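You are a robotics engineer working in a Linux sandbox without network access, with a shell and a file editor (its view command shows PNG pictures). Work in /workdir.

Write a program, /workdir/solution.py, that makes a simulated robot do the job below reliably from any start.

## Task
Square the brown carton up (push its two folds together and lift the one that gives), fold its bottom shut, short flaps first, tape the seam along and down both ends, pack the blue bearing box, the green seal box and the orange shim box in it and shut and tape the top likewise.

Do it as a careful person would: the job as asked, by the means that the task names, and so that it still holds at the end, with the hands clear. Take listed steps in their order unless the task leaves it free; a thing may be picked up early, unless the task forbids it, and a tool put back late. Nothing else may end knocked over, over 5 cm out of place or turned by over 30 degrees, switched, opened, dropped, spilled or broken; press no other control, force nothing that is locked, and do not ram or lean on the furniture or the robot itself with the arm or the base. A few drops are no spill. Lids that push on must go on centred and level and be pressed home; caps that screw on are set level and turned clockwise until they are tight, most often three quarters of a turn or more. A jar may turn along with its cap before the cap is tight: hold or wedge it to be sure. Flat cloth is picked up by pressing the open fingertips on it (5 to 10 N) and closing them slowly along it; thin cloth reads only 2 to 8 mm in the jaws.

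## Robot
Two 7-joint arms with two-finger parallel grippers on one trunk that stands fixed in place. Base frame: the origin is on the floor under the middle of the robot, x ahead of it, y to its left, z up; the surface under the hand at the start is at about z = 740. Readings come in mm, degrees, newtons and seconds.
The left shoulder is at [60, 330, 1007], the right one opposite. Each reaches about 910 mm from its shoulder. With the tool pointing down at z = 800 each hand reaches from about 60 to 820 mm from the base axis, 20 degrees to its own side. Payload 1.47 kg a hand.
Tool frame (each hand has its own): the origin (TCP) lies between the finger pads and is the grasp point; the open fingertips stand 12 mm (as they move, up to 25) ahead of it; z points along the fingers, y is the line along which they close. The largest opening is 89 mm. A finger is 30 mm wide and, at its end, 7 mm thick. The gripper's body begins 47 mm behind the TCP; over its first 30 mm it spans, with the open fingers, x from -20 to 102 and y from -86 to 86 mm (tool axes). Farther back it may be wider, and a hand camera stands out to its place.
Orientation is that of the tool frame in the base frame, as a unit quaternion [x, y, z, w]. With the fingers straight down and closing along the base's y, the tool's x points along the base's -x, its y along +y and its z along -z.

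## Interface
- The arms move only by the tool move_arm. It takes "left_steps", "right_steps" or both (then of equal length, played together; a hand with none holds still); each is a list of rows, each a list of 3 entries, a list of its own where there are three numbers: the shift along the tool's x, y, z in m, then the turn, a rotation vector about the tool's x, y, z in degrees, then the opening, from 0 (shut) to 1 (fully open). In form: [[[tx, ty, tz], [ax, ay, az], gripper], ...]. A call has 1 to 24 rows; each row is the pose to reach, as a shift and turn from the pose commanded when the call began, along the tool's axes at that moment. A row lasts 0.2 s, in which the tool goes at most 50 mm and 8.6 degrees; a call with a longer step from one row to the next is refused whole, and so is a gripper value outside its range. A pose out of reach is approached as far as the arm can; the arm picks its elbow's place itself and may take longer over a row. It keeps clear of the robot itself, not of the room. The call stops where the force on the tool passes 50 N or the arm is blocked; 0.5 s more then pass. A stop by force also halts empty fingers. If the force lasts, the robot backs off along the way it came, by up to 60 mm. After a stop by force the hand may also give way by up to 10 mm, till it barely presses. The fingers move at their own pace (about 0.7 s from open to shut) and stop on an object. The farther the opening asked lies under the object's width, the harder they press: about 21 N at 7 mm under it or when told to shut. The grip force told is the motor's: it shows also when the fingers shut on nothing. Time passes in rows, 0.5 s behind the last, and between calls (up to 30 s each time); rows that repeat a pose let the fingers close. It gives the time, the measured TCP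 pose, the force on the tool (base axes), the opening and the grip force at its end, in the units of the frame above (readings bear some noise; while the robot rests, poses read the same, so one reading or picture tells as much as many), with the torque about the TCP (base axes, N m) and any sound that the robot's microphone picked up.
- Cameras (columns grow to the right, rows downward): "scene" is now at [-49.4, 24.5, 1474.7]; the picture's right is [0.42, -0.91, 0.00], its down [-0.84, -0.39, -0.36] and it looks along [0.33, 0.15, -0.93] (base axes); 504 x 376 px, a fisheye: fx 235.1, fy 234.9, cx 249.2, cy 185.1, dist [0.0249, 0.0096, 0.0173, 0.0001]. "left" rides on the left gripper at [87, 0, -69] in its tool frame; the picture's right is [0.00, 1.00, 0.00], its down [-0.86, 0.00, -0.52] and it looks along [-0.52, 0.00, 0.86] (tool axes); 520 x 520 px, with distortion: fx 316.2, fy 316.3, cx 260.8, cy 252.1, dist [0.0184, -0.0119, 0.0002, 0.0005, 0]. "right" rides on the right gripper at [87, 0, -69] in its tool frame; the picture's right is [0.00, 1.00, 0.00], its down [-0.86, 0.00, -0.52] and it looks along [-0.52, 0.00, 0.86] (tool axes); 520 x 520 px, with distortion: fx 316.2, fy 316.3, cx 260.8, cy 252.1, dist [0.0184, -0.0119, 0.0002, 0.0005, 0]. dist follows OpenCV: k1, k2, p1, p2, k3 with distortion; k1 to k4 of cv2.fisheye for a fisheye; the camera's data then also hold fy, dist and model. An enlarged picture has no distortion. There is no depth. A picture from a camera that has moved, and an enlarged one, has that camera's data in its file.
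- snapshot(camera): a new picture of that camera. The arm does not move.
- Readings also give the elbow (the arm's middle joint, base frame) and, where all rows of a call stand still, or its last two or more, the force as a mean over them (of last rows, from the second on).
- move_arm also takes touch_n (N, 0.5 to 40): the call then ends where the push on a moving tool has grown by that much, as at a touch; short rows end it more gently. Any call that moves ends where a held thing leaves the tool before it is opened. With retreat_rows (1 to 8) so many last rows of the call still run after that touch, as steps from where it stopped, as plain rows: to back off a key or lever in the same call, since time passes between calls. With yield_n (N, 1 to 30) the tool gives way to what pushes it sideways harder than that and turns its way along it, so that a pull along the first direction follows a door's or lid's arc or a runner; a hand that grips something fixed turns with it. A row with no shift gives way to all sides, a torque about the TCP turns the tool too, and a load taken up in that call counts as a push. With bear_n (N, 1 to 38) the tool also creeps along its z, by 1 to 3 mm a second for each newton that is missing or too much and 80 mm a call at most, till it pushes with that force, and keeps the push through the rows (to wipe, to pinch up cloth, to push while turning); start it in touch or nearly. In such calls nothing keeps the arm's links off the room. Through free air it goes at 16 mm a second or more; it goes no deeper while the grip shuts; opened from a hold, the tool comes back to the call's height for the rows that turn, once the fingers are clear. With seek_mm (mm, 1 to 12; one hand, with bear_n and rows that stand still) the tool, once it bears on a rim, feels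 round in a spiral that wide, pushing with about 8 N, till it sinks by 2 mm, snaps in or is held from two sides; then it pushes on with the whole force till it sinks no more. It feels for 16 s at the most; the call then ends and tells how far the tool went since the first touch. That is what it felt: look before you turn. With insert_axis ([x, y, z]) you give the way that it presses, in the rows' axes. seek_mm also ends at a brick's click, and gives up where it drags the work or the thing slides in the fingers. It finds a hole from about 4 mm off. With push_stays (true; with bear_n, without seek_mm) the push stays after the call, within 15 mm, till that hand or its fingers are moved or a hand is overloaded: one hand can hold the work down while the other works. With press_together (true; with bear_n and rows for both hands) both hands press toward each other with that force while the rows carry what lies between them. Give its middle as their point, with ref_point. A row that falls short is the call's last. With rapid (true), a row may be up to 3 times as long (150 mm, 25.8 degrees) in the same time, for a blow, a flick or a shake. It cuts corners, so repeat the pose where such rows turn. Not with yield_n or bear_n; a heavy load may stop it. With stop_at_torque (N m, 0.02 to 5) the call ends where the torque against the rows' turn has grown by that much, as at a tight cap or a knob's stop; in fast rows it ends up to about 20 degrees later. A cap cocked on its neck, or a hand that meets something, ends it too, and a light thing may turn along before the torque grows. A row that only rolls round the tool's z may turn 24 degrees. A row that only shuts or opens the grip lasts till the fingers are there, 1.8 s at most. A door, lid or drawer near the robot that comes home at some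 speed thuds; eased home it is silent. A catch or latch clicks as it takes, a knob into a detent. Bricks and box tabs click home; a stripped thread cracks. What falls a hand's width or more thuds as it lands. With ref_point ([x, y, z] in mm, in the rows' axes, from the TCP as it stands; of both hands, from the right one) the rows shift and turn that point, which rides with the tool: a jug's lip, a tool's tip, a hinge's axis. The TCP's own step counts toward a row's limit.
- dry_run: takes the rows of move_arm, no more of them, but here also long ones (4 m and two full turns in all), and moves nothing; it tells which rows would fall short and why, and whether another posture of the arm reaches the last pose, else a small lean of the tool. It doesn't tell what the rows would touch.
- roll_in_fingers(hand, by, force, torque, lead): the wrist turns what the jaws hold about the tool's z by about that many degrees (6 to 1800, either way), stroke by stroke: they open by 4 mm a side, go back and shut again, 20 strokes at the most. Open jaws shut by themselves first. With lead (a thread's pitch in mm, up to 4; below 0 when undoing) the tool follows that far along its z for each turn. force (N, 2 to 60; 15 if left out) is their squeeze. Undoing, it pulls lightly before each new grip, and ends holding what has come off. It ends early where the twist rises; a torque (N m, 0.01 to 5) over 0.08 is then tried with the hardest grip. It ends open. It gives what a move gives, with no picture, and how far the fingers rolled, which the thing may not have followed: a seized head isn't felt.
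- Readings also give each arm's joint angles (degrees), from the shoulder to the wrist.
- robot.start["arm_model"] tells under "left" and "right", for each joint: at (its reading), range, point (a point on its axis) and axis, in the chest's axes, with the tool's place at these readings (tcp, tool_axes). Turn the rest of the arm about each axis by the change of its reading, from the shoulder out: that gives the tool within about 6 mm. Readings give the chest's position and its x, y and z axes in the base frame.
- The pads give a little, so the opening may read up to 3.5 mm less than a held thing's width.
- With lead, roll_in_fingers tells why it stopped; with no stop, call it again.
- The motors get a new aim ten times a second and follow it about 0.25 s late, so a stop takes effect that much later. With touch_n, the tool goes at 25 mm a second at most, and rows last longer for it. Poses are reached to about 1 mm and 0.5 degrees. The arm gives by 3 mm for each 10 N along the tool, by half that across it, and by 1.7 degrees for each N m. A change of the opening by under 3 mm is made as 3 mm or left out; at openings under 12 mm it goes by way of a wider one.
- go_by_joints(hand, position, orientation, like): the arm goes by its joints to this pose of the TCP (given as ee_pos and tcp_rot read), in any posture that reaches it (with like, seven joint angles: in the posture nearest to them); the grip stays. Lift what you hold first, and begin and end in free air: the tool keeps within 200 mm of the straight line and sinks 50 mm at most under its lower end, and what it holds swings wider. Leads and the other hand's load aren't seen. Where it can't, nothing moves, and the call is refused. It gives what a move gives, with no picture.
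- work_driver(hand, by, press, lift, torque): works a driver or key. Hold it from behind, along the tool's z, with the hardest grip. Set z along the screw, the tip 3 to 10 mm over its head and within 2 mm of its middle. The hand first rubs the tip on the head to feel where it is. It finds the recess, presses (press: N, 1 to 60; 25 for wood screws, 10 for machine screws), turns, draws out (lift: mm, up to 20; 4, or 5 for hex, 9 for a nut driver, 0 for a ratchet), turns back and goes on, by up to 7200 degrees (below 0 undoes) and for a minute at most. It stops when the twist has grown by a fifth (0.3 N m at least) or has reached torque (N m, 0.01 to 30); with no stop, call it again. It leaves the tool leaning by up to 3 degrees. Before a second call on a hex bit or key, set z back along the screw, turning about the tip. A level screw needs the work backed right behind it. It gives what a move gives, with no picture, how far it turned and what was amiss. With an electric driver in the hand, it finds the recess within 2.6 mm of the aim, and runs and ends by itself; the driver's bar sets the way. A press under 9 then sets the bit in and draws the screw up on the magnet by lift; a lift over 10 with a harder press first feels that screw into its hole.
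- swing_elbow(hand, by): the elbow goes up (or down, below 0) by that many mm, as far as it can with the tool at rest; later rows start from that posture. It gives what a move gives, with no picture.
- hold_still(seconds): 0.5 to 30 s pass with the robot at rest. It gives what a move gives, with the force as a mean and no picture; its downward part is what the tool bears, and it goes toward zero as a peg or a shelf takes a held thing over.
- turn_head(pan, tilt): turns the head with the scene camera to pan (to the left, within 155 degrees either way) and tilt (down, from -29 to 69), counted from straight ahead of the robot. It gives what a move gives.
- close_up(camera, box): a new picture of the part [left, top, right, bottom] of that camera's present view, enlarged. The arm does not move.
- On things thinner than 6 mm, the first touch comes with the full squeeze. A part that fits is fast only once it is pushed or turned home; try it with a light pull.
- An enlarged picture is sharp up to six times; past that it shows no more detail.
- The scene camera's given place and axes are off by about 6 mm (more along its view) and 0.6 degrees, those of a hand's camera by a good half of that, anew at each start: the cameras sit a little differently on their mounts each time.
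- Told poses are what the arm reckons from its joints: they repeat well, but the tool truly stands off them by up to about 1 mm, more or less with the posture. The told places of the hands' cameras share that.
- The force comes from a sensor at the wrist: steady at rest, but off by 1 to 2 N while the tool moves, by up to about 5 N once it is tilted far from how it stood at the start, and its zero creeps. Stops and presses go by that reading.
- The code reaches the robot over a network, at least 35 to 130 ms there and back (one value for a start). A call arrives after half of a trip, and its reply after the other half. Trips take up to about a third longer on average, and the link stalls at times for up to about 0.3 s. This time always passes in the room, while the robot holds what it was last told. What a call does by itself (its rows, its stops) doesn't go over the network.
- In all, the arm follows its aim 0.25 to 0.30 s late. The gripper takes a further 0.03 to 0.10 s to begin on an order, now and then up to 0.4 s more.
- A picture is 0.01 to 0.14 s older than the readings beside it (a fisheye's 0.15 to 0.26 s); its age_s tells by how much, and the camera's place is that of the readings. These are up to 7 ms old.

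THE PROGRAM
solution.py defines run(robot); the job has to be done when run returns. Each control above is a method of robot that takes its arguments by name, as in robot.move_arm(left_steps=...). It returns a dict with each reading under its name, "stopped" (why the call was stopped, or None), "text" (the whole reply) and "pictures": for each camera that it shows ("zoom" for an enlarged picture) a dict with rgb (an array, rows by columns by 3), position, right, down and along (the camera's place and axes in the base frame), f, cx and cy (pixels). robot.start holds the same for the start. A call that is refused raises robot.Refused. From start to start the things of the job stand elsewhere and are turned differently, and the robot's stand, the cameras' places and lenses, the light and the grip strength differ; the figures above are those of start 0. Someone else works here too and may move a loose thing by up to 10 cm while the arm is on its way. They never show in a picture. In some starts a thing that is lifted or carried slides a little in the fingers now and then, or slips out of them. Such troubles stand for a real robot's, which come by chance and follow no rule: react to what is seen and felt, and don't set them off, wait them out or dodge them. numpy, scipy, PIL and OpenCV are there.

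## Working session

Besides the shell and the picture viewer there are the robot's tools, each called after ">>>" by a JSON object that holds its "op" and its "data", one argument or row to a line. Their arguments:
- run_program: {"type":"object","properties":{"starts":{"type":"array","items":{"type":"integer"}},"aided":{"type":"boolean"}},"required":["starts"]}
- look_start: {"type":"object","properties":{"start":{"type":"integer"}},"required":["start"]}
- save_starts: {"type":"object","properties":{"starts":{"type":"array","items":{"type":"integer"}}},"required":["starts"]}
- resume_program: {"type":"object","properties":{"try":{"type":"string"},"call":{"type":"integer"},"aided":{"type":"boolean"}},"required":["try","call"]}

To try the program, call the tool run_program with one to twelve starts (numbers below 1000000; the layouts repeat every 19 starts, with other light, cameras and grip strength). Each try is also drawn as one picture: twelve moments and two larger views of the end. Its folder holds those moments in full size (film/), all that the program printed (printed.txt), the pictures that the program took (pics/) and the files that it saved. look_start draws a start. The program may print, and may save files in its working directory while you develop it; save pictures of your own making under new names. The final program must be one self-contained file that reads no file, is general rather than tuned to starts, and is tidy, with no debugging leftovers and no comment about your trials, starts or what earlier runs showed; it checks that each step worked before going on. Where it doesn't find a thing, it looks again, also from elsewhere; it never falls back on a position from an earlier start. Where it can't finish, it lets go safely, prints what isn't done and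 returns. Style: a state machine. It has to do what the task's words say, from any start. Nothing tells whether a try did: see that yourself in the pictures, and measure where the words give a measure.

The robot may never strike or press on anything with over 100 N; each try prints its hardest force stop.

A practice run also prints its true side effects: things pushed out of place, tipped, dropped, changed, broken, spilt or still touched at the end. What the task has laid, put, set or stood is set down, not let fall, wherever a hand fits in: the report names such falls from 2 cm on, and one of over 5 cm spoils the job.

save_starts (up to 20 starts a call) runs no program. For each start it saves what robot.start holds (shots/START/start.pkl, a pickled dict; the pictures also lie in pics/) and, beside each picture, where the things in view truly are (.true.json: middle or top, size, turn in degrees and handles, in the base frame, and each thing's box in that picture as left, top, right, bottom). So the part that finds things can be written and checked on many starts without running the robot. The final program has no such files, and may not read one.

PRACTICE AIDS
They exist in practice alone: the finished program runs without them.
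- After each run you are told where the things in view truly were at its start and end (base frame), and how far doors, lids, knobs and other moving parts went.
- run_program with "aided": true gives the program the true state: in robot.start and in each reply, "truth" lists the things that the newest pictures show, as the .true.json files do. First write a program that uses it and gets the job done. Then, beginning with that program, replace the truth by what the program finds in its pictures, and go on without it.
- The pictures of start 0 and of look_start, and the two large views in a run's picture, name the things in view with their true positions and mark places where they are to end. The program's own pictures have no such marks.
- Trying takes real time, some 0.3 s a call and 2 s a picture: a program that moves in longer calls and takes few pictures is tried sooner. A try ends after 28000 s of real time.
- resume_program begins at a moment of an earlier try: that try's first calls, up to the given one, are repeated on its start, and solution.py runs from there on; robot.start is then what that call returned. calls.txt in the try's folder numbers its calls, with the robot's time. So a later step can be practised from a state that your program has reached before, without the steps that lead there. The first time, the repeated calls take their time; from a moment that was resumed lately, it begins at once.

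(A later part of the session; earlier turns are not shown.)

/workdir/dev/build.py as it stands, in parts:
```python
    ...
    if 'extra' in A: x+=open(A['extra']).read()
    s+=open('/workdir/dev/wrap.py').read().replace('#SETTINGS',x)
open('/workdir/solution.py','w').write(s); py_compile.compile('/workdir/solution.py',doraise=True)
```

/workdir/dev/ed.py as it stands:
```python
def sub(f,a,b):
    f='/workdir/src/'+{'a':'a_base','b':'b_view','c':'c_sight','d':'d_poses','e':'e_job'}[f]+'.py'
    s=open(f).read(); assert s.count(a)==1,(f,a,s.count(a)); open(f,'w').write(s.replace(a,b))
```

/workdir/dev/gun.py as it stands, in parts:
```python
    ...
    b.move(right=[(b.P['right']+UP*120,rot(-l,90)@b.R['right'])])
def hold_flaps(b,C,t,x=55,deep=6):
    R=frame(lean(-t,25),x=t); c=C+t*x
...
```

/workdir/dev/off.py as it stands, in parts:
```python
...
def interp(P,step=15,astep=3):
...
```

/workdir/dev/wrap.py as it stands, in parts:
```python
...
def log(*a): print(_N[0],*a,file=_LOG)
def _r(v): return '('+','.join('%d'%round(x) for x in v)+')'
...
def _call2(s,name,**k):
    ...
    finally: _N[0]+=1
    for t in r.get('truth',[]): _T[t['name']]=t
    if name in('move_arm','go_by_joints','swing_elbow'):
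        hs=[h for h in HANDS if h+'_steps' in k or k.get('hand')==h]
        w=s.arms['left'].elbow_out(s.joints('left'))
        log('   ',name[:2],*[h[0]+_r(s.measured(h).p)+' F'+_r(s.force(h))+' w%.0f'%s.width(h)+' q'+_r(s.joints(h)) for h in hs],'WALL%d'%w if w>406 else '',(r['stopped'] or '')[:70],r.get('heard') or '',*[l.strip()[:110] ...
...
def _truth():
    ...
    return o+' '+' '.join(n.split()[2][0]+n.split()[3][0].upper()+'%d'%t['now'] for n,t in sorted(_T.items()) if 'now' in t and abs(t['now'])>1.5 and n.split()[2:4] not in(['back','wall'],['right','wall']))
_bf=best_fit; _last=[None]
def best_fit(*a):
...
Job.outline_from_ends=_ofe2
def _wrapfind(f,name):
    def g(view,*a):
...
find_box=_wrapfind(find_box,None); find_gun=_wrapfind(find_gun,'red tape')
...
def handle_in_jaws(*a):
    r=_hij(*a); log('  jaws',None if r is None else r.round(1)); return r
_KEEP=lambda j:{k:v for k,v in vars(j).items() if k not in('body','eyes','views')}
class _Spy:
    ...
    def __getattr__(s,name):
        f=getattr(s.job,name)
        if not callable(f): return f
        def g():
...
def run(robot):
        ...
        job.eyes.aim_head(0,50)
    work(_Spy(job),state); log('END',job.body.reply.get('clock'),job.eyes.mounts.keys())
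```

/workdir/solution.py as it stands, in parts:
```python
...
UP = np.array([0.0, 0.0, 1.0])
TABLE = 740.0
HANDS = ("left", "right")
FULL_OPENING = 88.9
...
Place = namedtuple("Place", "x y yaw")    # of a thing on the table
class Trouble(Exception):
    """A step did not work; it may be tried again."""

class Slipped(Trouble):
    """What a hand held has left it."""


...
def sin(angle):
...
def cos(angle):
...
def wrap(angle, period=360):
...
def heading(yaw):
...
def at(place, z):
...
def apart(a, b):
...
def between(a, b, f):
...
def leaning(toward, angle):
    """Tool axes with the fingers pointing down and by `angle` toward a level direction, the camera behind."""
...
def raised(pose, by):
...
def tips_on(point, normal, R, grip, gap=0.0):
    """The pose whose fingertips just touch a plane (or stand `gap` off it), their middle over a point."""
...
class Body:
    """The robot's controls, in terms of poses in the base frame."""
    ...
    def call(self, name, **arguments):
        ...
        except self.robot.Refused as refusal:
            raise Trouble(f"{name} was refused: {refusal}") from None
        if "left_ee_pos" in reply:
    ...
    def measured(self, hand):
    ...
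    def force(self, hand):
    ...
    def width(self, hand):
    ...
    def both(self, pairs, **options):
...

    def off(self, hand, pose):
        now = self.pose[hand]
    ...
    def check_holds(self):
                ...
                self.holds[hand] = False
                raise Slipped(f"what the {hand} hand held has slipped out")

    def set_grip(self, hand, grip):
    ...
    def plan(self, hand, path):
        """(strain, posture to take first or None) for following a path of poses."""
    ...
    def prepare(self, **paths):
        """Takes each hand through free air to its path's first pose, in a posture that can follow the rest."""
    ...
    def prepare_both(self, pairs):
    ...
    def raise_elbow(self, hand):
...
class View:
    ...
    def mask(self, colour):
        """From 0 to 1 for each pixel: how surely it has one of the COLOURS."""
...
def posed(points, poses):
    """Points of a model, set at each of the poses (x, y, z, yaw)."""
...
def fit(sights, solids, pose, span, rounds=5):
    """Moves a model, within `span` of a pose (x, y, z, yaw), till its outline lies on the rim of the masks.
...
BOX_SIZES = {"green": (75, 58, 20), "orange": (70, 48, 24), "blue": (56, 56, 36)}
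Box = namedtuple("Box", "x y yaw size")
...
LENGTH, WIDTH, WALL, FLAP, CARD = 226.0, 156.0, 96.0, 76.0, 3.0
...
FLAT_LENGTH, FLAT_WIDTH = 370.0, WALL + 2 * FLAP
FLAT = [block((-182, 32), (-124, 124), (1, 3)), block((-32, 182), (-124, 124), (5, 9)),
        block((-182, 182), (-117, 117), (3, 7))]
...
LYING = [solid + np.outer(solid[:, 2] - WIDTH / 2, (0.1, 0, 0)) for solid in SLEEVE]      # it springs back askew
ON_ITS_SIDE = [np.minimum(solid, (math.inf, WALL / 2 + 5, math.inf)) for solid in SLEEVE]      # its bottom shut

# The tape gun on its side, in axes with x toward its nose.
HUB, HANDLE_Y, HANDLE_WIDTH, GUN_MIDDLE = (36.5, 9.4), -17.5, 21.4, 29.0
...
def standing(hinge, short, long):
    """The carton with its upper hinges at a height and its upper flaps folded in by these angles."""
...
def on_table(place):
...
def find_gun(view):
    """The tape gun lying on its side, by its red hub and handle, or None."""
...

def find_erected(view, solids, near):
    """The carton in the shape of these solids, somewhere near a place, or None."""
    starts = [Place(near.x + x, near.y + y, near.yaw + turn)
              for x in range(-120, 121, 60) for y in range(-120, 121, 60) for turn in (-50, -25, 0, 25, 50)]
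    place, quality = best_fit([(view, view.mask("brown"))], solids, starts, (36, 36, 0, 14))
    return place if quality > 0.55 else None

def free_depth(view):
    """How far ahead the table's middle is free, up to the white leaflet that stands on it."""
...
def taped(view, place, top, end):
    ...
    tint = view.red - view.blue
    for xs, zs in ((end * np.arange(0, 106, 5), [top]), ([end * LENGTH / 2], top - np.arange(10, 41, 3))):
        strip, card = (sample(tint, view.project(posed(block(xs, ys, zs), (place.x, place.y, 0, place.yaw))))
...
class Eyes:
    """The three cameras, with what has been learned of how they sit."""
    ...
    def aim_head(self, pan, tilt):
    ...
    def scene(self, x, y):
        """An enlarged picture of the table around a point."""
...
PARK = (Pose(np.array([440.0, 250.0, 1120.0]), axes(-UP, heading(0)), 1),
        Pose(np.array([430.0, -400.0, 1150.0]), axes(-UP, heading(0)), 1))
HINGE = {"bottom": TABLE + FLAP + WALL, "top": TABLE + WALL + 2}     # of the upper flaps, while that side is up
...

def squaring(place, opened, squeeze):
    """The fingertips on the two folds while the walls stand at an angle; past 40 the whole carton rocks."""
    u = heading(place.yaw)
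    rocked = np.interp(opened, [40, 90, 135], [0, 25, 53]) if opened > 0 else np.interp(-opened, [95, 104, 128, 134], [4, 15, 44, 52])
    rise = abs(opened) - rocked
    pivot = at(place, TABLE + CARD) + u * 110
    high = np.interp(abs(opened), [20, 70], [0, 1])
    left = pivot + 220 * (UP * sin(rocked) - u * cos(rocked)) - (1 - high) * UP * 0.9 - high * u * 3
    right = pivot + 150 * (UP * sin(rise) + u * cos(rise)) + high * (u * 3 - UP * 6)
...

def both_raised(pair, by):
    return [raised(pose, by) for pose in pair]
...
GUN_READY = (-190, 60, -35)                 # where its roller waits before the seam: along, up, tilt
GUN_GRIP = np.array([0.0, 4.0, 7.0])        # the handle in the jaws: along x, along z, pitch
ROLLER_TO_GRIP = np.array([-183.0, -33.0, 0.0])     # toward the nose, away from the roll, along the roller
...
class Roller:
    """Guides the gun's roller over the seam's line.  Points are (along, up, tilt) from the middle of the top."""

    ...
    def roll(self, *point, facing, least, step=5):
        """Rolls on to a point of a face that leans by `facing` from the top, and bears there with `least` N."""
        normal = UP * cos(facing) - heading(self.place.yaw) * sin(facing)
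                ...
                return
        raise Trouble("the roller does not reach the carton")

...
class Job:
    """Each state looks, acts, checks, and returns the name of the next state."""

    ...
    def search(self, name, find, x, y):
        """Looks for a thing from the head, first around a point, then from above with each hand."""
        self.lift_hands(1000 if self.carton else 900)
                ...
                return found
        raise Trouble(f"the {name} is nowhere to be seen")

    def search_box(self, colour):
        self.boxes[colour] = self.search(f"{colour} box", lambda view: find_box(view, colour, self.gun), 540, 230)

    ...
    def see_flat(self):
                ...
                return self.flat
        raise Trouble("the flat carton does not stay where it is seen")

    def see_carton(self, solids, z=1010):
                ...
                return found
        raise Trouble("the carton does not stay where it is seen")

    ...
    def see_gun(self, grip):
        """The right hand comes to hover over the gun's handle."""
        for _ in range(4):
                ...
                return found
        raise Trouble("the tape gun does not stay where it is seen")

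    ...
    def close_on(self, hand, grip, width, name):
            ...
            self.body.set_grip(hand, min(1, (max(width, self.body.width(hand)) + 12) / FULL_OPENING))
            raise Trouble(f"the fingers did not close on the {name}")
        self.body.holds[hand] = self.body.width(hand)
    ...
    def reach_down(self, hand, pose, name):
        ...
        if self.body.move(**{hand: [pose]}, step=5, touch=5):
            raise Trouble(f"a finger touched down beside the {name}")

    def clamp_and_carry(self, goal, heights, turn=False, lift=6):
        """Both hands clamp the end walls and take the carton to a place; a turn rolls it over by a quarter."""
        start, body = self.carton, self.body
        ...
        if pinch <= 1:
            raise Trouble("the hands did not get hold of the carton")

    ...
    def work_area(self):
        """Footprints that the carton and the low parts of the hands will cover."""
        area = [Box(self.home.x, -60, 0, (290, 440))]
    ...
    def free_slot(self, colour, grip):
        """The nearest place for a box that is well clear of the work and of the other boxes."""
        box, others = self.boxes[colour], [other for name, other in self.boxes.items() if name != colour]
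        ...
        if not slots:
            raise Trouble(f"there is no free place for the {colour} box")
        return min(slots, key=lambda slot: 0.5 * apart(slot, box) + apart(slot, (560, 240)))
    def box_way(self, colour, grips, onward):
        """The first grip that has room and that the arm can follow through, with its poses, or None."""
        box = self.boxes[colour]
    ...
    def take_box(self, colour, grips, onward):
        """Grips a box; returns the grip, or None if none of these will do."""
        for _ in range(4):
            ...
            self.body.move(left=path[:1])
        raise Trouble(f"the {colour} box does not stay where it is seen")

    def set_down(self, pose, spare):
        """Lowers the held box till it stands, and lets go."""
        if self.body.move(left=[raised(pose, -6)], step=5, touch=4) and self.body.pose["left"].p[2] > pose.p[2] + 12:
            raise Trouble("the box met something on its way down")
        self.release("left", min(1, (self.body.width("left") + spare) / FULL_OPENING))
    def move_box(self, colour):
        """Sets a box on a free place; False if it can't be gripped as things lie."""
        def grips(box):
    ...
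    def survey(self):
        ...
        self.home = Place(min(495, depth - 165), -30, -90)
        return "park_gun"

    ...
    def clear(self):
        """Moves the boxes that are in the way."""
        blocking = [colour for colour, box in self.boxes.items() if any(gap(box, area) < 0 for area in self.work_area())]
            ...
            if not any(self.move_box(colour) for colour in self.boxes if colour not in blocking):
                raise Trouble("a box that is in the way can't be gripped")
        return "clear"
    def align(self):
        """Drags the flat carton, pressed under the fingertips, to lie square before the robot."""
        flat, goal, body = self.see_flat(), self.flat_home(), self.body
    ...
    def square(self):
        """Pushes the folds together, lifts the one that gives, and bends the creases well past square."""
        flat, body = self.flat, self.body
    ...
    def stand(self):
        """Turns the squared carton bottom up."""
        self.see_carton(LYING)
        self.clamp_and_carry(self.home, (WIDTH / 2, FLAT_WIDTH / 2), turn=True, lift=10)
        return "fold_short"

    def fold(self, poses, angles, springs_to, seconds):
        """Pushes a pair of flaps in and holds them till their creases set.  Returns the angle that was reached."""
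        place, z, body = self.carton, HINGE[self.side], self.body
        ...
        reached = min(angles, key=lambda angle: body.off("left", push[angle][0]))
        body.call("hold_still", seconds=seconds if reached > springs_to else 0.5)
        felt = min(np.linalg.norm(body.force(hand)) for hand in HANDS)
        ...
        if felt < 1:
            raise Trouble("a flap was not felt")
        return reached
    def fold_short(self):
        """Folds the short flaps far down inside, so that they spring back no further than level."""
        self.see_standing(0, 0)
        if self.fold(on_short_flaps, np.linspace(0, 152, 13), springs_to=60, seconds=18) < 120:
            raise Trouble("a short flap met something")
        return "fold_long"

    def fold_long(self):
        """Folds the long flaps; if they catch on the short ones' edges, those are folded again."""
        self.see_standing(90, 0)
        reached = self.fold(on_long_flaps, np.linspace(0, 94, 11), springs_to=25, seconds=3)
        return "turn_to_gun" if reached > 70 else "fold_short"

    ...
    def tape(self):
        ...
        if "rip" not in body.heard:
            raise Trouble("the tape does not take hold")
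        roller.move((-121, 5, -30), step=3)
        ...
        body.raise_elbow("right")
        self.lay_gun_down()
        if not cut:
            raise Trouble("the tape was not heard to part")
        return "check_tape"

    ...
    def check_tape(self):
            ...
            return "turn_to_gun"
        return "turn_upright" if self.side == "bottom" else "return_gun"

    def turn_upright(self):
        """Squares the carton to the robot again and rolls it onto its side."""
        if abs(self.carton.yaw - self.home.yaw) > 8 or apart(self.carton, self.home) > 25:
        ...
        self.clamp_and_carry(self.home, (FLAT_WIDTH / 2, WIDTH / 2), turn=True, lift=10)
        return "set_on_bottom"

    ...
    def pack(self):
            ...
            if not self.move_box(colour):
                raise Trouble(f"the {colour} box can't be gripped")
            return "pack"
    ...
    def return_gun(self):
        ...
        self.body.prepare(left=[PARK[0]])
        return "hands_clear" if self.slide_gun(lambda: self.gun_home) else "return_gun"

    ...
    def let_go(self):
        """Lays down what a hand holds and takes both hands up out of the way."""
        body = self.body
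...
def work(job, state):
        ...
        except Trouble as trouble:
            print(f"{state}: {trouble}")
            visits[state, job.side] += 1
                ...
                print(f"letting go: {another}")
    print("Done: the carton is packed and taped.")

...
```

```bash
cd /workdir; cat > /tmp/p.py <<'E'
exec(open('dev/ed.py').read())
sub('a','''class Slipped(Trouble):
    """What a hand held has left it."""
''','''class Redirect(Exception):
    """The carton is seen at another stage of the job; the argument is the state that goes on from there."""
''')
sub('a','raise Slipped(','raise Trouble(')
sub('a','''    def off(self, hand, pose):''','''    def approach(self, **paths):
        """Moves through air that ought to be free, slowly enough to stop at a touch."""
        if self.move(**paths, step=15, touch=8):
            raise Trouble("a hand met something on its way")

    def approach_both(self, pairs):
        self.approach(left=[pair[0] for pair in pairs], right=[pair[1] for pair in pairs])

    def off(self, hand, pose):''')
sub('c','''top - np.arange(10, 41, 3))''','''top - np.arange(8, 36, 3))''')
sub('d','''def squaring(place, opened, squeeze):
    """The fingertips on the two folds while the walls stand at an angle; past 40 the whole carton rocks."""
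    u = heading(place.yaw)
    rocked = np.interp(opened, [40, 90, 135], [0, 25, 53]) if opened > 0 else np.interp(-opened, [95, 104, 128, 134], [4, 15, 44, 52])
    rise = abs(opened) - rocked
    pivot = at(place, TABLE + CARD) + u * 110
    high = np.interp(abs(opened), [20, 70], [0, 1])
''','''def squaring(place, opened, squeeze, rocked=0):
    """The fingertips on the two folds while the walls are opened, and the whole carton rocked, by these angles."""
    u, rise = heading(place.yaw), opened - rocked
    pivot = at(place, TABLE + CARD) + u * 110
    high = np.interp(opened, [20, 70], [0, 1])
''')
sub('d','''def both_raised(pair, by):''','''def on_seam(place, top, up, grip, along=55):
    """The left fingers astride the seam, past its middle."""
    u = heading(place.yaw)
    return tips_on(at(place, top + up) - u * along, UP, leaning(u, 25), grip)


def beside_seam(place, top, along=200, out=120, up=90):
    """The left fingers over the far long flap, clear of the gun; by default, drawn aside from the carton."""
    point = at(place, top + up) - heading(place.yaw) * along + heading(place.yaw + 90) * out
    return tips_on(point, UP, leaning(-heading(place.yaw + 110), 26), 0.5)


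def both_raised(pair, by):''')
sub('d','''GUN_GRIP = np''','''LEG = 48.0                                  # how far the tape runs down each end
GUN_GRIP = np''')
E
python3 /tmp/p.py
cat > src/e_job.py <<'E'


class Roller:
    """Guides the gun's roller over the seam's line.  Points are (along, up, tilt) from the middle of the top."""

    def __init__(self, body, place, top, held):
        self.body, self.place, self.top, self.held = body, place, top, held
        self.weight = body.force("right")
        self.point = GUN_READY
        self.shift = np.zeros(3)        # by how much the carton was felt to lie elsewhere

    def move(self, *points, **options):
        self.point = points[-1]
        poses = [taping(self.place, self.top, self.held, *(point + self.shift)) for point in points]
        return self.body.move(right=poses, **options)

    def roll(self, *point, facing, least, step=5):
        """Rolls on to a point of a face that leans by `facing` from the top, and bears there with `least` N."""
        normal = UP * cos(facing) - heading(self.place.yaw) * sin(facing)
        give = 0.35 + 0.8 * sin(point[2] - facing) ** 2      # mm to the N
        for _ in range(8):
            self.move(point, step=step, turn=4, dwell=2)
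            felt = (self.body.force("right") - self.weight) @ normal
            self.shift += np.array([sin(facing), cos(facing), 0]) * np.clip((felt - least - 2.5) * give, -2.5, 4)
            if felt > least:
                return
        raise Trouble("the roller does not reach the carton")

    def come_off(self):
        along, up, tilt = self.point
        self.move((math.copysign(160, along), up, tilt) if up < 5 else (along, 36, tilt), step=6, dwell=2)

    def go_back(self):
        along, _, tilt = self.point
        self.move((along, 36, tilt), *(point for point in ((100, 36, 20), (-60, 36, 5)) if point[0] < along), GUN_READY)
        self.body.raise_elbow("right")


# ---------------------------------------------------------------- the job

# The carton's shapes in the order of the job, each with the state that goes on from it and the side being shut.
Stage = namedtuple("Stage", "state side solids")
STAGES = [Stage("align", "bottom", FLAT), Stage("stand", "bottom", LYING),
          Stage("fold_short", "bottom", standing(HINGE["bottom"], 0, 0)),
          Stage("fold_long", "bottom", standing(HINGE["bottom"], 90, 0)),
          Stage("turn_to_gun", "bottom", standing(HINGE["bottom"], 90, 50)),
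          Stage("check_tape", "bottom", standing(HINGE["bottom"], 90, 90)),
          Stage("set_on_bottom", "top", ON_ITS_SIDE),
          Stage("pack", "top", standing(HINGE["top"], 0, 0)),
          Stage("fold_long", "top", standing(HINGE["top"], 90, 0)),
          Stage("turn_to_gun", "top", standing(HINGE["top"], 90, 50)),
          Stage("check_tape", "top", standing(HINGE["top"], 90, 90))]
# After trouble a state is begun again, unless another one is named here.
FALL_BACK = {"square": "stand", "hold_flaps": "turn_to_gun", "lift_gun": "turn_to_gun", "tape": "turn_to_gun",
             "lay_gun_down": "turn_to_gun", "turn_upright": "check_tape"}


class Job:
    """Each state looks, acts, checks, and returns the name of the next state."""

    def __init__(self, robot):
        self.body = Body(robot)
        self.eyes = Eyes(self.body)
        self.side = "bottom"        # the side of the carton that is being shut
        self.home = None            # where the carton is worked on
        self.flat = self.carton = self.gun = self.gun_home = None
        self.boxes = {}             # those on the table
        self.packed = []
        self.views = []             # the newest pictures of the carton from its two ends
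        self.roller = None          # while the gun is at the carton
        self.tape_whole = False     # whether the tape was last laid in one piece
        self.way_back = []          # poses on which the hand that holds something can lay it down

    @property
    def top(self):
        return HINGE[self.side] + 2

    # ---- looking

    def search(self, name, find, x, y):
        """Looks for a thing from the head, first around a point, then from above with each hand."""
        self.lift_hands(1000 if self.carton else 900)
        self.body.prepare_both([PARK])
        for spot in ((x, y), (540, 230), (520, -90), (570, -450)):
            found = find(self.eyes.scene(*spot))
            if found:
                return found
        for hand, y in (("left", 280), ("left", 40), ("right", -200), ("right", -450)):
            self.body.prepare(**{hand: [overhead(580, y, 1080)]})
            found = find(self.eyes.hand(hand))
            self.body.prepare_both([PARK])
            if found:
                return found
        raise Trouble(f"the {name} is nowhere to be seen")

    def search_box(self, colour):
        self.boxes[colour] = self.search(f"{colour} box", lambda view: find_box(view, colour, self.gun), 540, 230)

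    def match_carton(self, stages, place):
        """(stage, place) that fits the hands' pictures best, the first stage in doubt; or (None, None)."""
        self.views = [self.eyes.hand(hand, slack=4) for hand in HANDS]
        sights = [(view, view.mask("brown")) for view in self.views]
        around = [Place(place.x + x, place.y + y, place.yaw + turn)
                  for x in range(-100, 101, 50) for y in range(-100, 101, 50) for turn in (-25, 0, 25)]
        for starts, span, least in (([place], (24, 24, 0, 9), 0.55), (around, (30, 30, 0, 14), 0.45)):
            fits = [(stage, *best_fit(sights, stage.solids, starts, span)) for stage in stages]
            stage, found, quality = max(fits, key=lambda fit: fit[2] + 0.05 * (fit[0] is stages[0]))
            if quality > least:
                return stage, found
        return None, None

    def see_flat(self):
        for _ in range(3):
            expected = self.flat
            self.body.prepare_both([at_ends(expected._replace(yaw=-90), 200, 950)])
            self.flat = self.match_carton(STAGES[:1], expected)[1] or self.search("carton", find_flat, *expected[:2])
            if apart(self.flat, expected) < 30:
                return self.flat
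        raise Trouble("the flat carton does not stay where it is seen")

    def see_carton(self, state):
        """Where the erected carton is.  If it isn't in the shape for a state, the job goes on from the one it has."""
        i = [stage[:2] for stage in STAGES].index((state, self.side))
        stages = STAGES[i:i + 2] + STAGES[i - 1:i]
        for _ in range(3):
            expected = self.carton
            self.body.prepare_both([at_ends(expected, 213, self.top + 98)])
            stage, found = self.match_carton(stages, expected)
            self.carton = found or self.search(
                "carton", lambda view: find_erected(view, [stage.solids for stage in stages], expected), *expected[:2])
            if stage is STAGES[0]:
                self.flat, self.carton = found, None
                raise Redirect("align")
            if found and apart(found, expected) < 30:
                if stage is stages[0]:
                    return found
                self.side = stage.side
                raise Redirect(stage.state)
        raise Trouble("the carton does not stay where it is seen")

    def see_gun(self, grip):
        """The right hand comes to hover over the gun's handle."""
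        for _ in range(4):
            expected = self.gun
            pose = grip(expected)._replace(grip=1)
            hover = raised(pose._replace(p=pose.p + pose.R[:, 0] * 45), 210)
            self.body.prepare(right=[hover, raised(pose, 60), pose] + (gun_lift() if grip is on_gun else []))
            found = find_gun(self.eyes.hand("right"))
            self.gun = found or self.search("tape gun", find_gun, *expected[:2])
            if found and apart(found, expected) < 25:
                return found
        raise Trouble("the tape gun does not stay where it is seen")

    # ---- shared moves

    def lift_hands(self, z=1000):
        low = {hand: [raised(pose, z - pose.p[2])] for hand, pose in self.body.pose.items() if pose.p[2] < z - 5}
        if low:
            self.body.move(**low)

    def grasp(self, hand, pose, opening, width, name):
        """The open fingers go down round a thing, gently, and close on it."""
        body = self.body
        body.move(**{hand: [raised(pose, 45)._replace(grip=opening)]}, step=30, dwell=1)
        if body.move(**{hand: [pose._replace(grip=opening)]}, step=5, touch=5):
            raise Trouble(f"a finger touched down beside the {name}")
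        body.set_grip(hand, pose.grip)
        if not width - 5 < body.width(hand) < width + 3:
            body.set_grip(hand, min(1, (max(width, body.width(hand)) + 12) / FULL_OPENING))
            raise Trouble(f"the fingers did not close on the {name}")
        body.holds[hand], self.way_back = body.width(hand), []

    def release(self, hand, grip):
        self.body.holds[hand] = False
        self.body.set_grip(hand, grip)

    # ---- the carton

    def clamp_and_carry(self, goal, heights, turn=False, lift=6):
        """Both hands clamp the end walls and take the carton to a place; a turn rolls it over by a quarter."""
        start, body = self.carton, self.body

        def hold(f, squeeze, up=0):
            z = heights[0] * cos(90 * f) + heights[1] * sin(90 * f) if turn else heights[0]
            return clamping(between(start, goal, f), TABLE + z + up, 90 * f - 45 if turn else 0, squeeze)

        come, way = [hold(0, -50, 60), hold(0, -25)], [hold(f, 4, lift) for f in np.linspace(0, 1, 13 if turn else 7)]
        z = max(body.pose["left"].p[2], 950)
        body.prepare_both([at_ends(start, 213, z)] + come + way + [hold(1, -55, 60), at_ends(goal, 213, z)])
        body.approach_both(come)
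        body.both([hold(0, -7)], step=10)
        body.both([hold(0, 4)], step=2.5, dwell=2)
        clamped = (body.force("right") - body.force("left")) @ heading(start.yaw) < -2
        if clamped:
            body.both(way, step=12)
            body.both([hold(1, 4)], step=3, dwell=1)
            self.carton = goal
        body.both([hold(clamped, -10)], step=3)
        body.both([hold(clamped, -35), hold(clamped, -55, 60)], step=25)
        self.lift_hands(950)
        if not clamped:
            raise Trouble("the hands did not get hold of the carton")

    def bring_to(self, goal, mm, degrees):
        """True if the standing carton is at a place already; else it is carried there."""
        if apart(self.carton, goal) < mm and abs(self.carton.yaw - goal.yaw) < degrees:
            return True
        self.clamp_and_carry(goal, [HINGE[self.side] - TABLE - (48 if self.side == "bottom" else 35)], lift=4)
        return False

    def bring_to_gun(self):
        """On a slant before the robot the right arm can draw the gun over the carton."""
        return self.bring_to(Place(self.home.x, -28, -60), 10, 3)

    def fold(self, poses, angles, springs_to, seconds):
        """Pushes a pair of flaps in and holds them till their creases set.  Returns the angle that was reached."""
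        place, z, body = self.carton, HINGE[self.side], self.body
        near, u = poses(place, z, 0, 20), heading(place.yaw)
        come = [[pose._replace(p=pose.p - d * 130) for pose, d in zip(near, (u, -u))], near]
        push = {angle: poses(place, z, angle) for angle in angles}
        body.prepare_both([at_ends(place, 213, z + 100)] + come + list(push.values()))
        body.approach_both(come)
        body.both(list(push.values()), step=8, touch=14)
        reached = min(angles, key=lambda angle: body.off("left", push[angle][0]))
        body.call("hold_still", seconds=seconds if reached > springs_to else 0.5)
        felt = min(np.linalg.norm(body.force(hand)) for hand in HANDS)
        leave = [poses(place, z, angle, 3) for angle in angles[::-1] if springs_to <= angle <= reached] or [near]
        body.both(leave, step=10)
        body.both([both_raised(leave[-1], 70)], step=25)
        if felt < 1:
            raise Trouble("a flap was not felt")
        return reached

    # ---- the small boxes

    def flat_home(self):
        return self.home._replace(y=self.home.y - FRONT_TO_MIDDLE)

    def work_area(self):
        """Footprints that the carton and the low parts of the hands will cover."""
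        way = drag_path(self.flat, self.flat_home()) if self.flat else []
        return [Box(self.home.x, -60, 0, (290, 440))] + [Box(*at, (FLAT_LENGTH + 30, FLAT_WIDTH + 30)) for at in way]

    def boxes_in_the_way(self):
        return [colour for colour, box in self.boxes.items() if any(gap(box, area) < 0 for area in self.work_area())]

    def free_slot(self, colour, grip):
        """The nearest place for a box that is well clear of the work and of the other boxes."""
        box, others = self.boxes[colour], [other for name, other in self.boxes.items() if name != colour]
        areas = self.work_area()
        slots = [Box(x, y, -grip.turn, box.size) for x in range(460, 651, 10) for y in range(220, 381, 10)]
        for slot in sorted(slots, key=lambda slot: 0.5 * apart(slot, box) + apart(slot, (560, 240))):
            if all(gap(slot, other) > 28 for other in others) and all(gap(slot, area) > 12 for area in areas):
                return slot
        raise Trouble(f"there is no free place for the {colour} box")

    def box_way(self, colour, grips, onward):
        """The first grip that has room and that the arm can follow through, with its poses, or None."""
        box = self.boxes[colour]
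        others = [other for name, other in self.boxes.items() if name != colour]
        others += [Box(*self.flat, (FLAT_LENGTH, FLAT_WIDTH))] if self.flat and box.size[2] < 28 else []
        for grip in sorted(grips, key=lambda grip: abs(grip.lean) - min(8, finger_room(box, grip, others))):
            if finger_room(box, grip, others) > 1:
                pose = on_box(box, grip, TABLE, FULL_OPENING)
                path = [above(pose, 985), above(pose, 890), raised(pose, 45), pose] + onward(box, grip)
                path.append(above(path[-1], 985))
                if self.body.plan("left", path)[0] < 10:
                    return grip, path
        return None

    def take_box(self, colour, grips, onward):
        """Grips a box; returns the grip, or None if none of these will do."""
        for _ in range(4):
            expected, way = self.boxes[colour], self.box_way(colour, grips(self.boxes[colour]), onward)
            if way is None:
                return None
            grip, path = way
            self.body.prepare(left=path)
            self.body.move(left=path[1:2], dwell=1)
            box = find_box(self.eyes.hand("left"), colour, self.gun)
            if box is None:
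                self.search_box(colour)
                continue
            period = 90 if box.size[0] == box.size[1] else 180
            box = self.boxes[colour] = box._replace(yaw=expected.yaw + wrap(box.yaw - expected.yaw, period))
            if box.size == expected.size and apart(box, expected) < 15 and abs(box.yaw - expected.yaw) < 12:
                pose = on_box(box, grip, TABLE)
                self.grasp("left", pose, on_box(box, grip, TABLE, 11).grip, across(box, grip), f"{colour} box")
                self.way_back = [above(pose, 985), pose]
                return grip
            self.body.move(left=path[:1])
        raise Trouble(f"the {colour} box does not stay where it is seen")

    def set_down(self, pose, spare):
        """Lowers the held box till it stands, and lets go."""
        if self.body.move(left=[raised(pose, -6)], step=5, touch=4) and self.body.pose["left"].p[2] > pose.p[2] + 12:
            raise Trouble("the box met something on its way down")
        self.release("left", min(1, (self.body.width("left") + spare) / FULL_OPENING))

    def move_box(self, colour):
        """Sets a box on a free place; False if it can't be gripped as things lie."""
        def grips(_):
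            return [Grip(turn, 0, lean) for turn in (0, 180, 90, 270) for lean in (0, 20, -20)]

        def onward(box, grip):
            end = on_box(self.free_slot(colour, grip), grip, TABLE)
            return [raised(on_box(box, grip, TABLE), 46), raised(end, 46), raised(end, 10), end]

        grip = self.take_box(colour, grips, onward)
        if grip is None:
            return False
        path, slot = onward(self.boxes[colour], grip), self.free_slot(colour, grip)
        self.body.move(left=path[:-1], step=25)
        self.boxes[colour], self.way_back = slot, [path[1], path[-1]]
        self.set_down(path[-1], 14)
        self.body.move(left=[above(self.body.pose["left"], 890)], dwell=1)
        self.boxes[colour] = find_box(self.eyes.hand("left"), colour, self.gun) or slot
        self.body.move(left=[above(self.body.pose["left"], 985)])
        return True

    # ---- the tape gun

    def slide_gun(self, goal):
        """Slides the gun to a place; True if it is there.  A grip from the nose's side keeps the wrist off its stop."""
        start = self.see_gun(on_gun_reversed)
        if apart(start, goal) < 15 and abs(wrap(start.yaw - goal.yaw)) < 8:
            return True
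        self.grasp("right", on_gun_reversed(start), 0.5, HANDLE_WIDTH, "tape gun")
        self.gun_home = self.gun_home or start
        self.body.move(right=[on_gun_reversed(between(start, goal, f)) for f in (0.5, 1)], step=20, turn=6, dwell=1)
        self.gun = goal
        self.put_gun_down()
        return False

    def put_gun_down(self):
        body = self.body
        if self.roller:
            self.roller.come_off()
            body.move(left=[raised(body.pose["left"], 40), beside_seam(self.carton, self.top)], step=25)
            self.roller.go_back()
            self.roller = None
        if self.way_back:
            nearest = min(range(len(self.way_back)), key=lambda i: body.off("right", self.way_back[i]))
            body.move(right=self.way_back[nearest:], dwell=1)
        self.release("right", 0.5)
        body.move(right=[raised(body.pose["right"], 215)])

    # ---- states

    def survey(self):
        self.eyes.aim_head(0, 50)
        self.gun = self.search("tape gun", find_gun, 570, -450)
        rough = self.search("carton", find_flat, 520, -90)
        depth = free_depth(self.eyes.scene(650, -50))
        for colour in BOX_SIZES:
            self.search_box(colour)
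        self.body.prepare(left=[overhead(660, 130, 1075)], right=[overhead(660, -300, 1075)])
        self.flat = self.match_carton(STAGES[:1], rough)[1] or rough
        error = at(rough, 0) - at(self.flat, 0)
        if np.linalg.norm(error) < 35:
            self.eyes.scene_error += error
            depth -= error[0]
            for colour, box in self.boxes.items():
                self.boxes[colour] = box._replace(x=box.x - error[0], y=box.y - error[1])
        self.home = Place(min(495, depth - 165), -30, -90)
        return "park_gun"

    def park_gun(self):
        """Slides the gun out of the carton's way, to where it is best lifted from."""
        if not self.slide_gun(GUN_STAND):
            return "park_gun"
        self.gun_home = self.gun_home or self.gun
        return "clear"

    def clear(self):
        """Moves the boxes that are in the way."""
        blocking = sorted(self.boxes_in_the_way(), key=lambda colour: -self.boxes[colour].y)
        if not blocking:
            return "align"
        if not any(map(self.move_box, blocking + [colour for colour in self.boxes if colour not in blocking])):
            raise Trouble("a box that is in the way can't be gripped")
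        return "clear"

    def align(self):
        """Drags the flat carton, pressed under the fingertips, to lie square before the robot."""
        flat, goal, body = self.see_flat(), self.flat_home(), self.body
        turn = wrap(goal.yaw - flat.yaw)
        if self.boxes_in_the_way():
            return "clear"
        if apart(flat, goal) < 15 and abs(turn) < 5:
            return "square"
        way = drag_path(flat, goal)[:1 + int(6 * min(1, 48 / max(1, abs(turn))))]
        skew = -90 - (way[0].yaw + way[-1].yaw) / 2
        lines = [place._replace(yaw=place.yaw + skew) for place in way]
        body.prepare_both([pressing(lines[0], 930), *(pressing(line, TABLE) for line in lines),
                           pressing(lines[-1], 930)])
        body.both([pressing(lines[0], TABLE + 60)])
        body.approach_both([pressing(lines[0], TABLE + 14)])
        for z in (4, 2.5, 1, -0.5, -2):
            body.both([pressing(lines[0], TABLE + z)], step=4, dwell=2)
            if min(body.force(hand)[2] for hand in HANDS) > 6:
                break
        body.both([pressing(line, TABLE + z) for line in lines[1:]], step=12, turn=4, dwell=1)
        self.flat = way[-1]
        body.both([pressing(lines[-1], TABLE + 20)], step=8)
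        self.lift_hands(930)
        return "align"

    def square(self):
        """Pushes the folds together, lifts the one that gives, and bends the creases well past square."""
        flat, body, u = self.flat, self.body, heading(self.flat.yaw)
        place = self.carton = Place(*(at(flat, 0) - u * FRONT_TO_MIDDLE)[:2], flat.yaw)
        outside = squaring(place, 2, -9)
        rising = [squaring(place, *step) for step in ((5, 11), (8, 11), (12, 11), (16, 11), (20, 9))]
        lifting = [squaring(place, *step) for step in ((25, 6), (30, 4), (35, 3), (40, 2))]
        bending = [squaring(place, angle, 2, np.interp(angle, [40, 90, 135], [0, 25, 53]))
                   for angle in np.linspace(45, 134, 12)]
        easing = [squaring(place, angle, 2, np.interp(angle, [95, 128], [4, 44]))
                  for angle in (128, 120, 112, 104, 98, 95)]
        body.prepare_both([at_ends(flat, 200, 950), outside] + lifting + bending + easing)
        body.both([both_raised(outside, 60)])
        body.approach_both([both_raised(outside, 3)])
        body.both([outside], step=3)
        body.both([squaring(place, 2, 11)], step=3, dwell=2)
        if (body.force("right") - body.force("left")) @ u < 8:
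            body.both([outside], step=5)
            raise Trouble("the carton's folds were not felt")
        body.both(rising, step=5)
        body.both(lifting, step=7)
        body.both(bending, step=12, turn=4, dwell=12)
        body.both(easing, step=12, turn=4, dwell=2)
        left, right = easing[-1]
        body.move(left=[left._replace(p=left.p - u * 9)], step=2)
        body.move(left=[left._replace(p=left.p - u * 30 + UP * 20)], step=4,
                  right=[right._replace(p=right.p + u * out + UP * up) for out, up in ((8, 10), (30, 20))])
        self.lift_hands(950)
        return "stand"

    def stand(self):
        """Turns the squared carton bottom up."""
        self.see_carton("stand")
        self.flat = None
        self.clamp_and_carry(self.home, (WIDTH / 2, FLAT_WIDTH / 2), turn=True, lift=10)
        return "fold_short"

    def fold_short(self):
        """Folds the short flaps far down inside, so that they spring back no further than level."""
        state = "fold_short" if self.side == "bottom" else "pack"
        self.see_carton(state)
        if not self.bring_to(self.home, 40, 15):
            return state
        if self.fold(on_short_flaps, np.linspace(0, 152, 13), springs_to=60, seconds=18) < 120:
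            raise Trouble("a short flap met something")
        return "fold_long"

    def fold_long(self):
        """Folds the long flaps; if they catch on the short ones' edges, those are folded again."""
        self.see_carton("fold_long")
        if not self.bring_to(self.home, 40, 15):
            return "fold_long"
        if self.fold(on_long_flaps, np.linspace(0, 94, 11), springs_to=25, seconds=3) > 70:
            return "turn_to_gun"
        self.see_carton("fold_long")
        self.fold(on_short_flaps, np.linspace(0, 152, 13), springs_to=60, seconds=30)
        return "fold_long"

    def turn_to_gun(self):
        self.see_carton("turn_to_gun")
        return "hold_flaps" if self.bring_to_gun() else "turn_to_gun"

    def hold_flaps(self):
        """The left hand presses both long flaps shut."""
        place, top, body = self.carton, self.top, self.body
        press = [on_seam(place, top, *step) for step in ((50, 0.75), (30, 0.75), (15, 0.65), (3, 0.55), (-6, 0.55))]
        aside = beside_seam(place, top)
        body.prepare(left=[on_seam(place, top, 90, 0.75), press[-1], aside, beside_seam(place, top, 70, 58, -7), aside])
        if body.move(left=press, step=4, dwell=2, touch=20) or body.force("left")[2] < 2:
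            raise Trouble("the flaps were not felt to shut under the left hand")
        return "lift_gun"

    def lift_gun(self):
        body, lift = self.body, gun_lift()
        found = self.see_gun(on_gun)
        if body.force("left")[2] < 2:
            raise Trouble("the left hand no longer holds the flaps")
        self.grasp("right", on_gun(found), 0.5, HANDLE_WIDTH, "tape gun")
        first = handle_in_jaws(self.eyes.hand("right"), body.measured("right"))
        body.move(right=lift[:1], step=20, turn=6)
        self.gun, self.way_back = GUN_STAND, lift[::-1]
        body.raise_elbow("right")
        body.move(right=lift[1:] + [taping(self.carton, self.top, GUN_GRIP, *GUN_READY)])
        body.raise_elbow("right")
        now = handle_in_jaws(self.eyes.hand("right"), body.measured("right"))
        slip = np.zeros(3) if first is None or now is None else now - first
        self.roller = Roller(body, self.carton, self.top, GUN_GRIP + slip * (np.abs(slip) > (4, 3, 1.2)).any())
        return "tape"

    def tape(self):
        """Draws the gun up one end, along the seam and down the other end, and cuts the tape by tipping it."""
        place, top, body, roller = self.carton, self.top, self.body, self.roller
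        self.tape_whole, body.heard = False, ""
        roller.move((-150, 40, -30), (-150, -LEG, -40), (-135, -LEG, -40))
        roller.roll(-119, -LEG, -40, facing=-90, least=5.5, step=4)
        roller.roll(-119, -25, -40, facing=-90, least=5)
        roller.move((-119, -4, -40), step=5)
        if "rip" not in body.heard:
            raise Trouble("the tape does not take hold")
        body.heard = ""
        roller.move((-121, 5, -30), step=3)
        roller.roll(-118, 10, -18, facing=-30, least=1.5, step=3)
        for point in ((-109, 11, -8), (-68, 11, 4), (-31, 11, 9)):
            roller.roll(*point, facing=0, least=5)
        body.move(left=[on_seam(place, top, 9, 0.55)], step=4)
        body.move(left=[on_seam(place, top, 60, 0.55, along=85), beside_seam(place, top)])
        roller.roll(-29, 10, 9, facing=0, least=5)
        for point in ((5, 10, 14), (40, 10, 20), (70, 10, 32), (92, 10, 43)):
            body.raise_elbow("right")
            roller.roll(*point, facing=0, least=5, step=8)
        roller.roll(104, 10, 55, facing=0, least=4.5, step=4)
        body.move(left=[beside_seam(place, top, 70, 98, 50), beside_seam(place, top, 70, 58, 15)])
        body.move(left=[beside_seam(place, top, 70, 58, -7)], step=4, dwell=2)
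        roller.move((112, 8, 57), (116, 2, 58), step=3)
        for up in (-12, -30):
            roller.roll(112, up, 58, facing=90, least=5.2, step=4)
        whole, body.heard = "snap" not in body.heard, ""
        roller.roll(112, -LEG, 58, facing=90, least=5.2, step=4)
        roller.move((118, -LEG, 50), (119, -LEG, 36), turn=2, dwell=3)
        self.tape_whole = whole and "snap" in body.heard
        return "lay_gun_down"

    def lay_gun_down(self):
        self.put_gun_down()
        return "check_tape"

    def check_tape(self):
        place = self.see_carton("check_tape")
        if self.tape_whole and all(taped(view, place, self.top, end) for view, end in zip(self.views, (-1, 1))):
            return "turn_upright" if self.side == "bottom" else "return_gun"
        print(f"check_tape: the {self.side} needs another strip")
        return "hold_flaps" if self.bring_to_gun() else "check_tape"

    def turn_upright(self):
        """Squares the carton to the robot again and rolls it onto its side."""
        if self.bring_to(self.home, 25, 8):
            self.clamp_and_carry(self.home, (FLAT_WIDTH / 2, WIDTH / 2), turn=True, lift=10)
            self.side = "top"
            return "set_on_bottom"
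        self.see_carton("check_tape")
        return "turn_upright"

    def set_on_bottom(self):
        self.see_carton("set_on_bottom")
        self.clamp_and_carry(self.home, (WIDTH / 2, WALL / 2 + 6), turn=True, lift=10)
        return "pack"

    def pack(self):
        """Sets the next box into the carton."""
        colour = next((colour for colour in PACKING if colour not in self.packed), None)
        if colour is None:
            return "fold_short"
        place, body = self.see_carton("pack"), self.body
        if not self.bring_to(self.home, 40, 15):
            return "pack"
        x, y, bearing, offset = PACKING[colour]
        middle = posed(np.array([[x, y, 0]]), on_table(place))[0, :2]

        def grips(box):
            return [Grip(turn, offset, 0) for turn in range(0, 360, 90 if box.size[0] == box.size[1] else 180)]

        def onward(box, grip):
            end = on_box(Box(*middle, place.yaw + bearing - grip.turn, box.size), grip, TABLE + 2 * CARD)
            return [above(on_box(box, grip, TABLE), 965), above(end, 965), end]

        self.lift_hands(985)
        body.prepare(right=[PARK[1]])
        grip = self.take_box(colour, grips, onward)
        if grip is None:
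            if not self.move_box(colour):
                raise Trouble(f"the {colour} box can't be gripped")
            return "pack"
        path = onward(self.boxes[colour], grip)
        body.move(left=path[:-1], step=30, dwell=1)
        self.way_back = [path[1]] + self.way_back
        self.set_down(path[-1], 8)
        body.move(left=[above(body.pose["left"], 985)], step=20)
        del self.boxes[colour]
        self.packed.append(colour)
        return "pack"

    def return_gun(self):
        self.lift_hands()
        self.body.prepare(left=[PARK[0]])
        return "hands_clear" if self.slide_gun(self.gun_home) else "return_gun"

    def hands_clear(self):
        self.lift_hands()
        self.body.prepare_both([PARK])
        return "done"

    # ---- after trouble

    def let_go(self):
        """Lays down what a hand holds and takes both hands up out of the way."""
        body = self.body
        if body.holds["left"]:
            body.move(left=[above(body.pose["left"], self.way_back[0].p[2])], step=20)
            body.move(left=self.way_back[:-1] + [raised(self.way_back[-1], 45)], step=30)
            self.set_down(self.way_back[-1], 14)
        if body.holds["right"]:
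            self.put_gun_down()
        self.roller = None
        body.move(**{hand: [pose._replace(p=pose.p - pose.R[:, 2] * 40)] for hand, pose in body.pose.items()
                     if pose.p[2] < 1000}, step=10)
        self.lift_hands()


def work(job, state):
    """Runs the states from one on; returns the one that could not be got through, or None."""
    effort = Counter()
    while state != "done":
        effort[state, job.side] += 1
        if effort[state, job.side] > (4 if state == "tape" else 14):
            return state
        try:
            state = getattr(job, state)()
        except Redirect as redirect:
            state = redirect.args[0]
        except Trouble as trouble:
            print(f"{state}: {trouble}")
            effort[state, job.side] += state != "tape"
            state = FALL_BACK.get(state, state)
            let_go(job)
    return None


def let_go(job):
    for _ in range(3):
        try:
            return job.let_go()
        except Trouble as trouble:
            print(f"letting go: {trouble}")


def finish(job, state):
    stuck = work(job, state)
    if stuck is None:
        print("Done: the carton is packed and taped.")
        return
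    let_go(job)
    print(f"Not done: the job stopped at '{stuck}' on the carton's {job.side}; packed: {job.packed or 'nothing'}.")
    if job.gun_home and stuck != "return_gun" and work(job, "return_gun"):
        print("Not done: the tape gun is not back in its place.")


def run(robot):
    finish(Job(robot), "survey")
E
cat > /tmp/p.py <<'E'
exec(open('dev/ed.py').read())
sub('c','''def find_erected(view, solids, near):
    """The carton in the shape of these solids, somewhere near a place, or None."""''','''def find_erected(view, shapes, near):
    """The carton in one of these shapes, somewhere near a place, or None."""''')
sub('c','''    place, quality = best_fit([(view, view.mask("brown"))], solids, starts, (36, 36, 0, 14))
    return place''','''    sights = [(view, view.mask("brown"))]
    place, quality = max((best_fit(sights, solids, starts, (36, 36, 0, 14)) for solids in shapes), key=lambda f: f[1])
    return place''')
sub('e','heading(start.yaw) < -2','heading(start.yaw) > 2')
sub('e','''        body.move(**{hand: [pose._replace(p=pose.p - pose.R[:, 2] * 40)] for hand, pose in body.pose.items()
                     if pose.p[2] < 1000}, step=10)
''','''        for hand, pose in list(body.pose.items()):
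            if pose.p[2] < 1000:
                body.move(**{hand: [pose._replace(p=pose.p - pose.R[:, 2] * 40)]}, step=10)
''')
sub('e','''[Box(*at, (FLAT_LENGTH + 30, FLAT_WIDTH + 30)) for at in way]''','''[Box(*on, (FLAT_LENGTH + 30, FLAT_WIDTH + 30)) for on in way]''')
s=open('dev/wrap.py').read()
a=s.index('_bf=best_fit'); b=s.index('def _wrapfind')
s=s[:a]+'''_bf=best_fit; _last=[]
def best_fit(*a):
    _last.append(_bf(*a)); return _last[-1]
_ofe=Job.match_carton
def _ofe2(s,stages,place):
    _last.clear(); r=_ofe(s,stages,place); log('  see',_r(place),'->',r[0] and r[0].state,r[1] and _r(r[1]),*['%.2f'%l[1] for l in _last],_truth()); return r
Job.match_carton=_ofe2
_tp=taped
def taped(*a):
    r=_tp(*a); log('  taped',r); return r
'''+s[b:]
s=s.replace("if k not in('body','eyes','views')}","if k not in('body','eyes','views','roller')}")
s=s.replace("if not callable(f): return f","if not callable(f) or name=='let_go': return f")
s=s.replace("work(_Spy(job),state); log(","finish(_Spy(job),state); log(")
s=s.replace("    for t in r.get('truth',[]): _T[t['name']]=t\n","""    for t in r.get('truth',[]):
        o=_T.get(t['name']); _T[t['name']]=t
        if o and t['name'].split()[-1] in('box','gun','leaflet') and np.linalg.norm(np.subtract(o['centre'],t['centre']))>8: log('  moved',t['name'],_r(o['centre']),_r(t['centre']),t['yaw'],t['tilt'])
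""")
open('dev/wrap.py','w').write(s)
E
python3 /tmp/p.py; python3 dev/build.py; python3 -m pyflakes solution.py 2>&1 | head; grep -n -A12 "STATE square" runs/037*/log.txt runs/036*/log.txt | sed -E 's/ +/ /g; s/ q\([^)]*\)//g' | cut -c1-140 | head -16
```

```text
python3.13: No module named pyflakes
runs/036_start14/log.txt:49:49 STATE square bottom 68.7
runs/036_start14/log.txt-50-50 mo l(506,96,950) F(0,0,0) w89 r(500,-305,950) F(0,0,0) w89 
runs/036_start14/log.txt-51-51 mo l(506,106,778) F(0,0,0) w49 r(500,-314,784) F(0,0,0) w49 
runs/036_start14/log.txt-52-52 mo l(506,107,764) F(-1,0,2) w49 r(500,-314,769) F(0,0,0) w49 
runs/036_start14/log.txt-53-53 mo l(507,98,764) F(-3,17,7) w50 r(501,-305,769) F(0,-16,0) w49 
runs/036_start14/log.txt-54-54 mo l(507,98,764) F(-3,15,6) w49 r(501,-296,816) F(0,-14,3) w49 
runs/036_start14/log.txt-55-55 mo l(507,98,764) F(0,4,3) w49 r(501,-274,859) F(1,-5,2) w49 
runs/036_start14/log.txt-56-56 mo l(505,50,902) F(-1,2,0) w49 r(503,-201,907) F(-1,-4,7) w49 
runs/036_start14/log.txt-57-57 mo l(504,18,933) F(-1,1,-1) w49 r(504,-180,911) F(0,-2,8) w49 
runs/036_start14/log.txt-58-58 mo l(506,106,770) F(-1,2,-1) w49 r(504,-155,914) F(1,0,9) w50 
runs/036_start14/log.txt-59-59 mo l(507,114,771) F(0,0,-1) w49 
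runs/036_start14/log.txt-60-60 mo l(506,135,791) F(0,0,-1) w49 r(502,-185,928) F(1,0,0) w49 
runs/036_start14/log.txt-61-61 mo l(506,135,951) F(0,-1,-1) w49 r(502,-185,950) F(0,0,0) w49 
```

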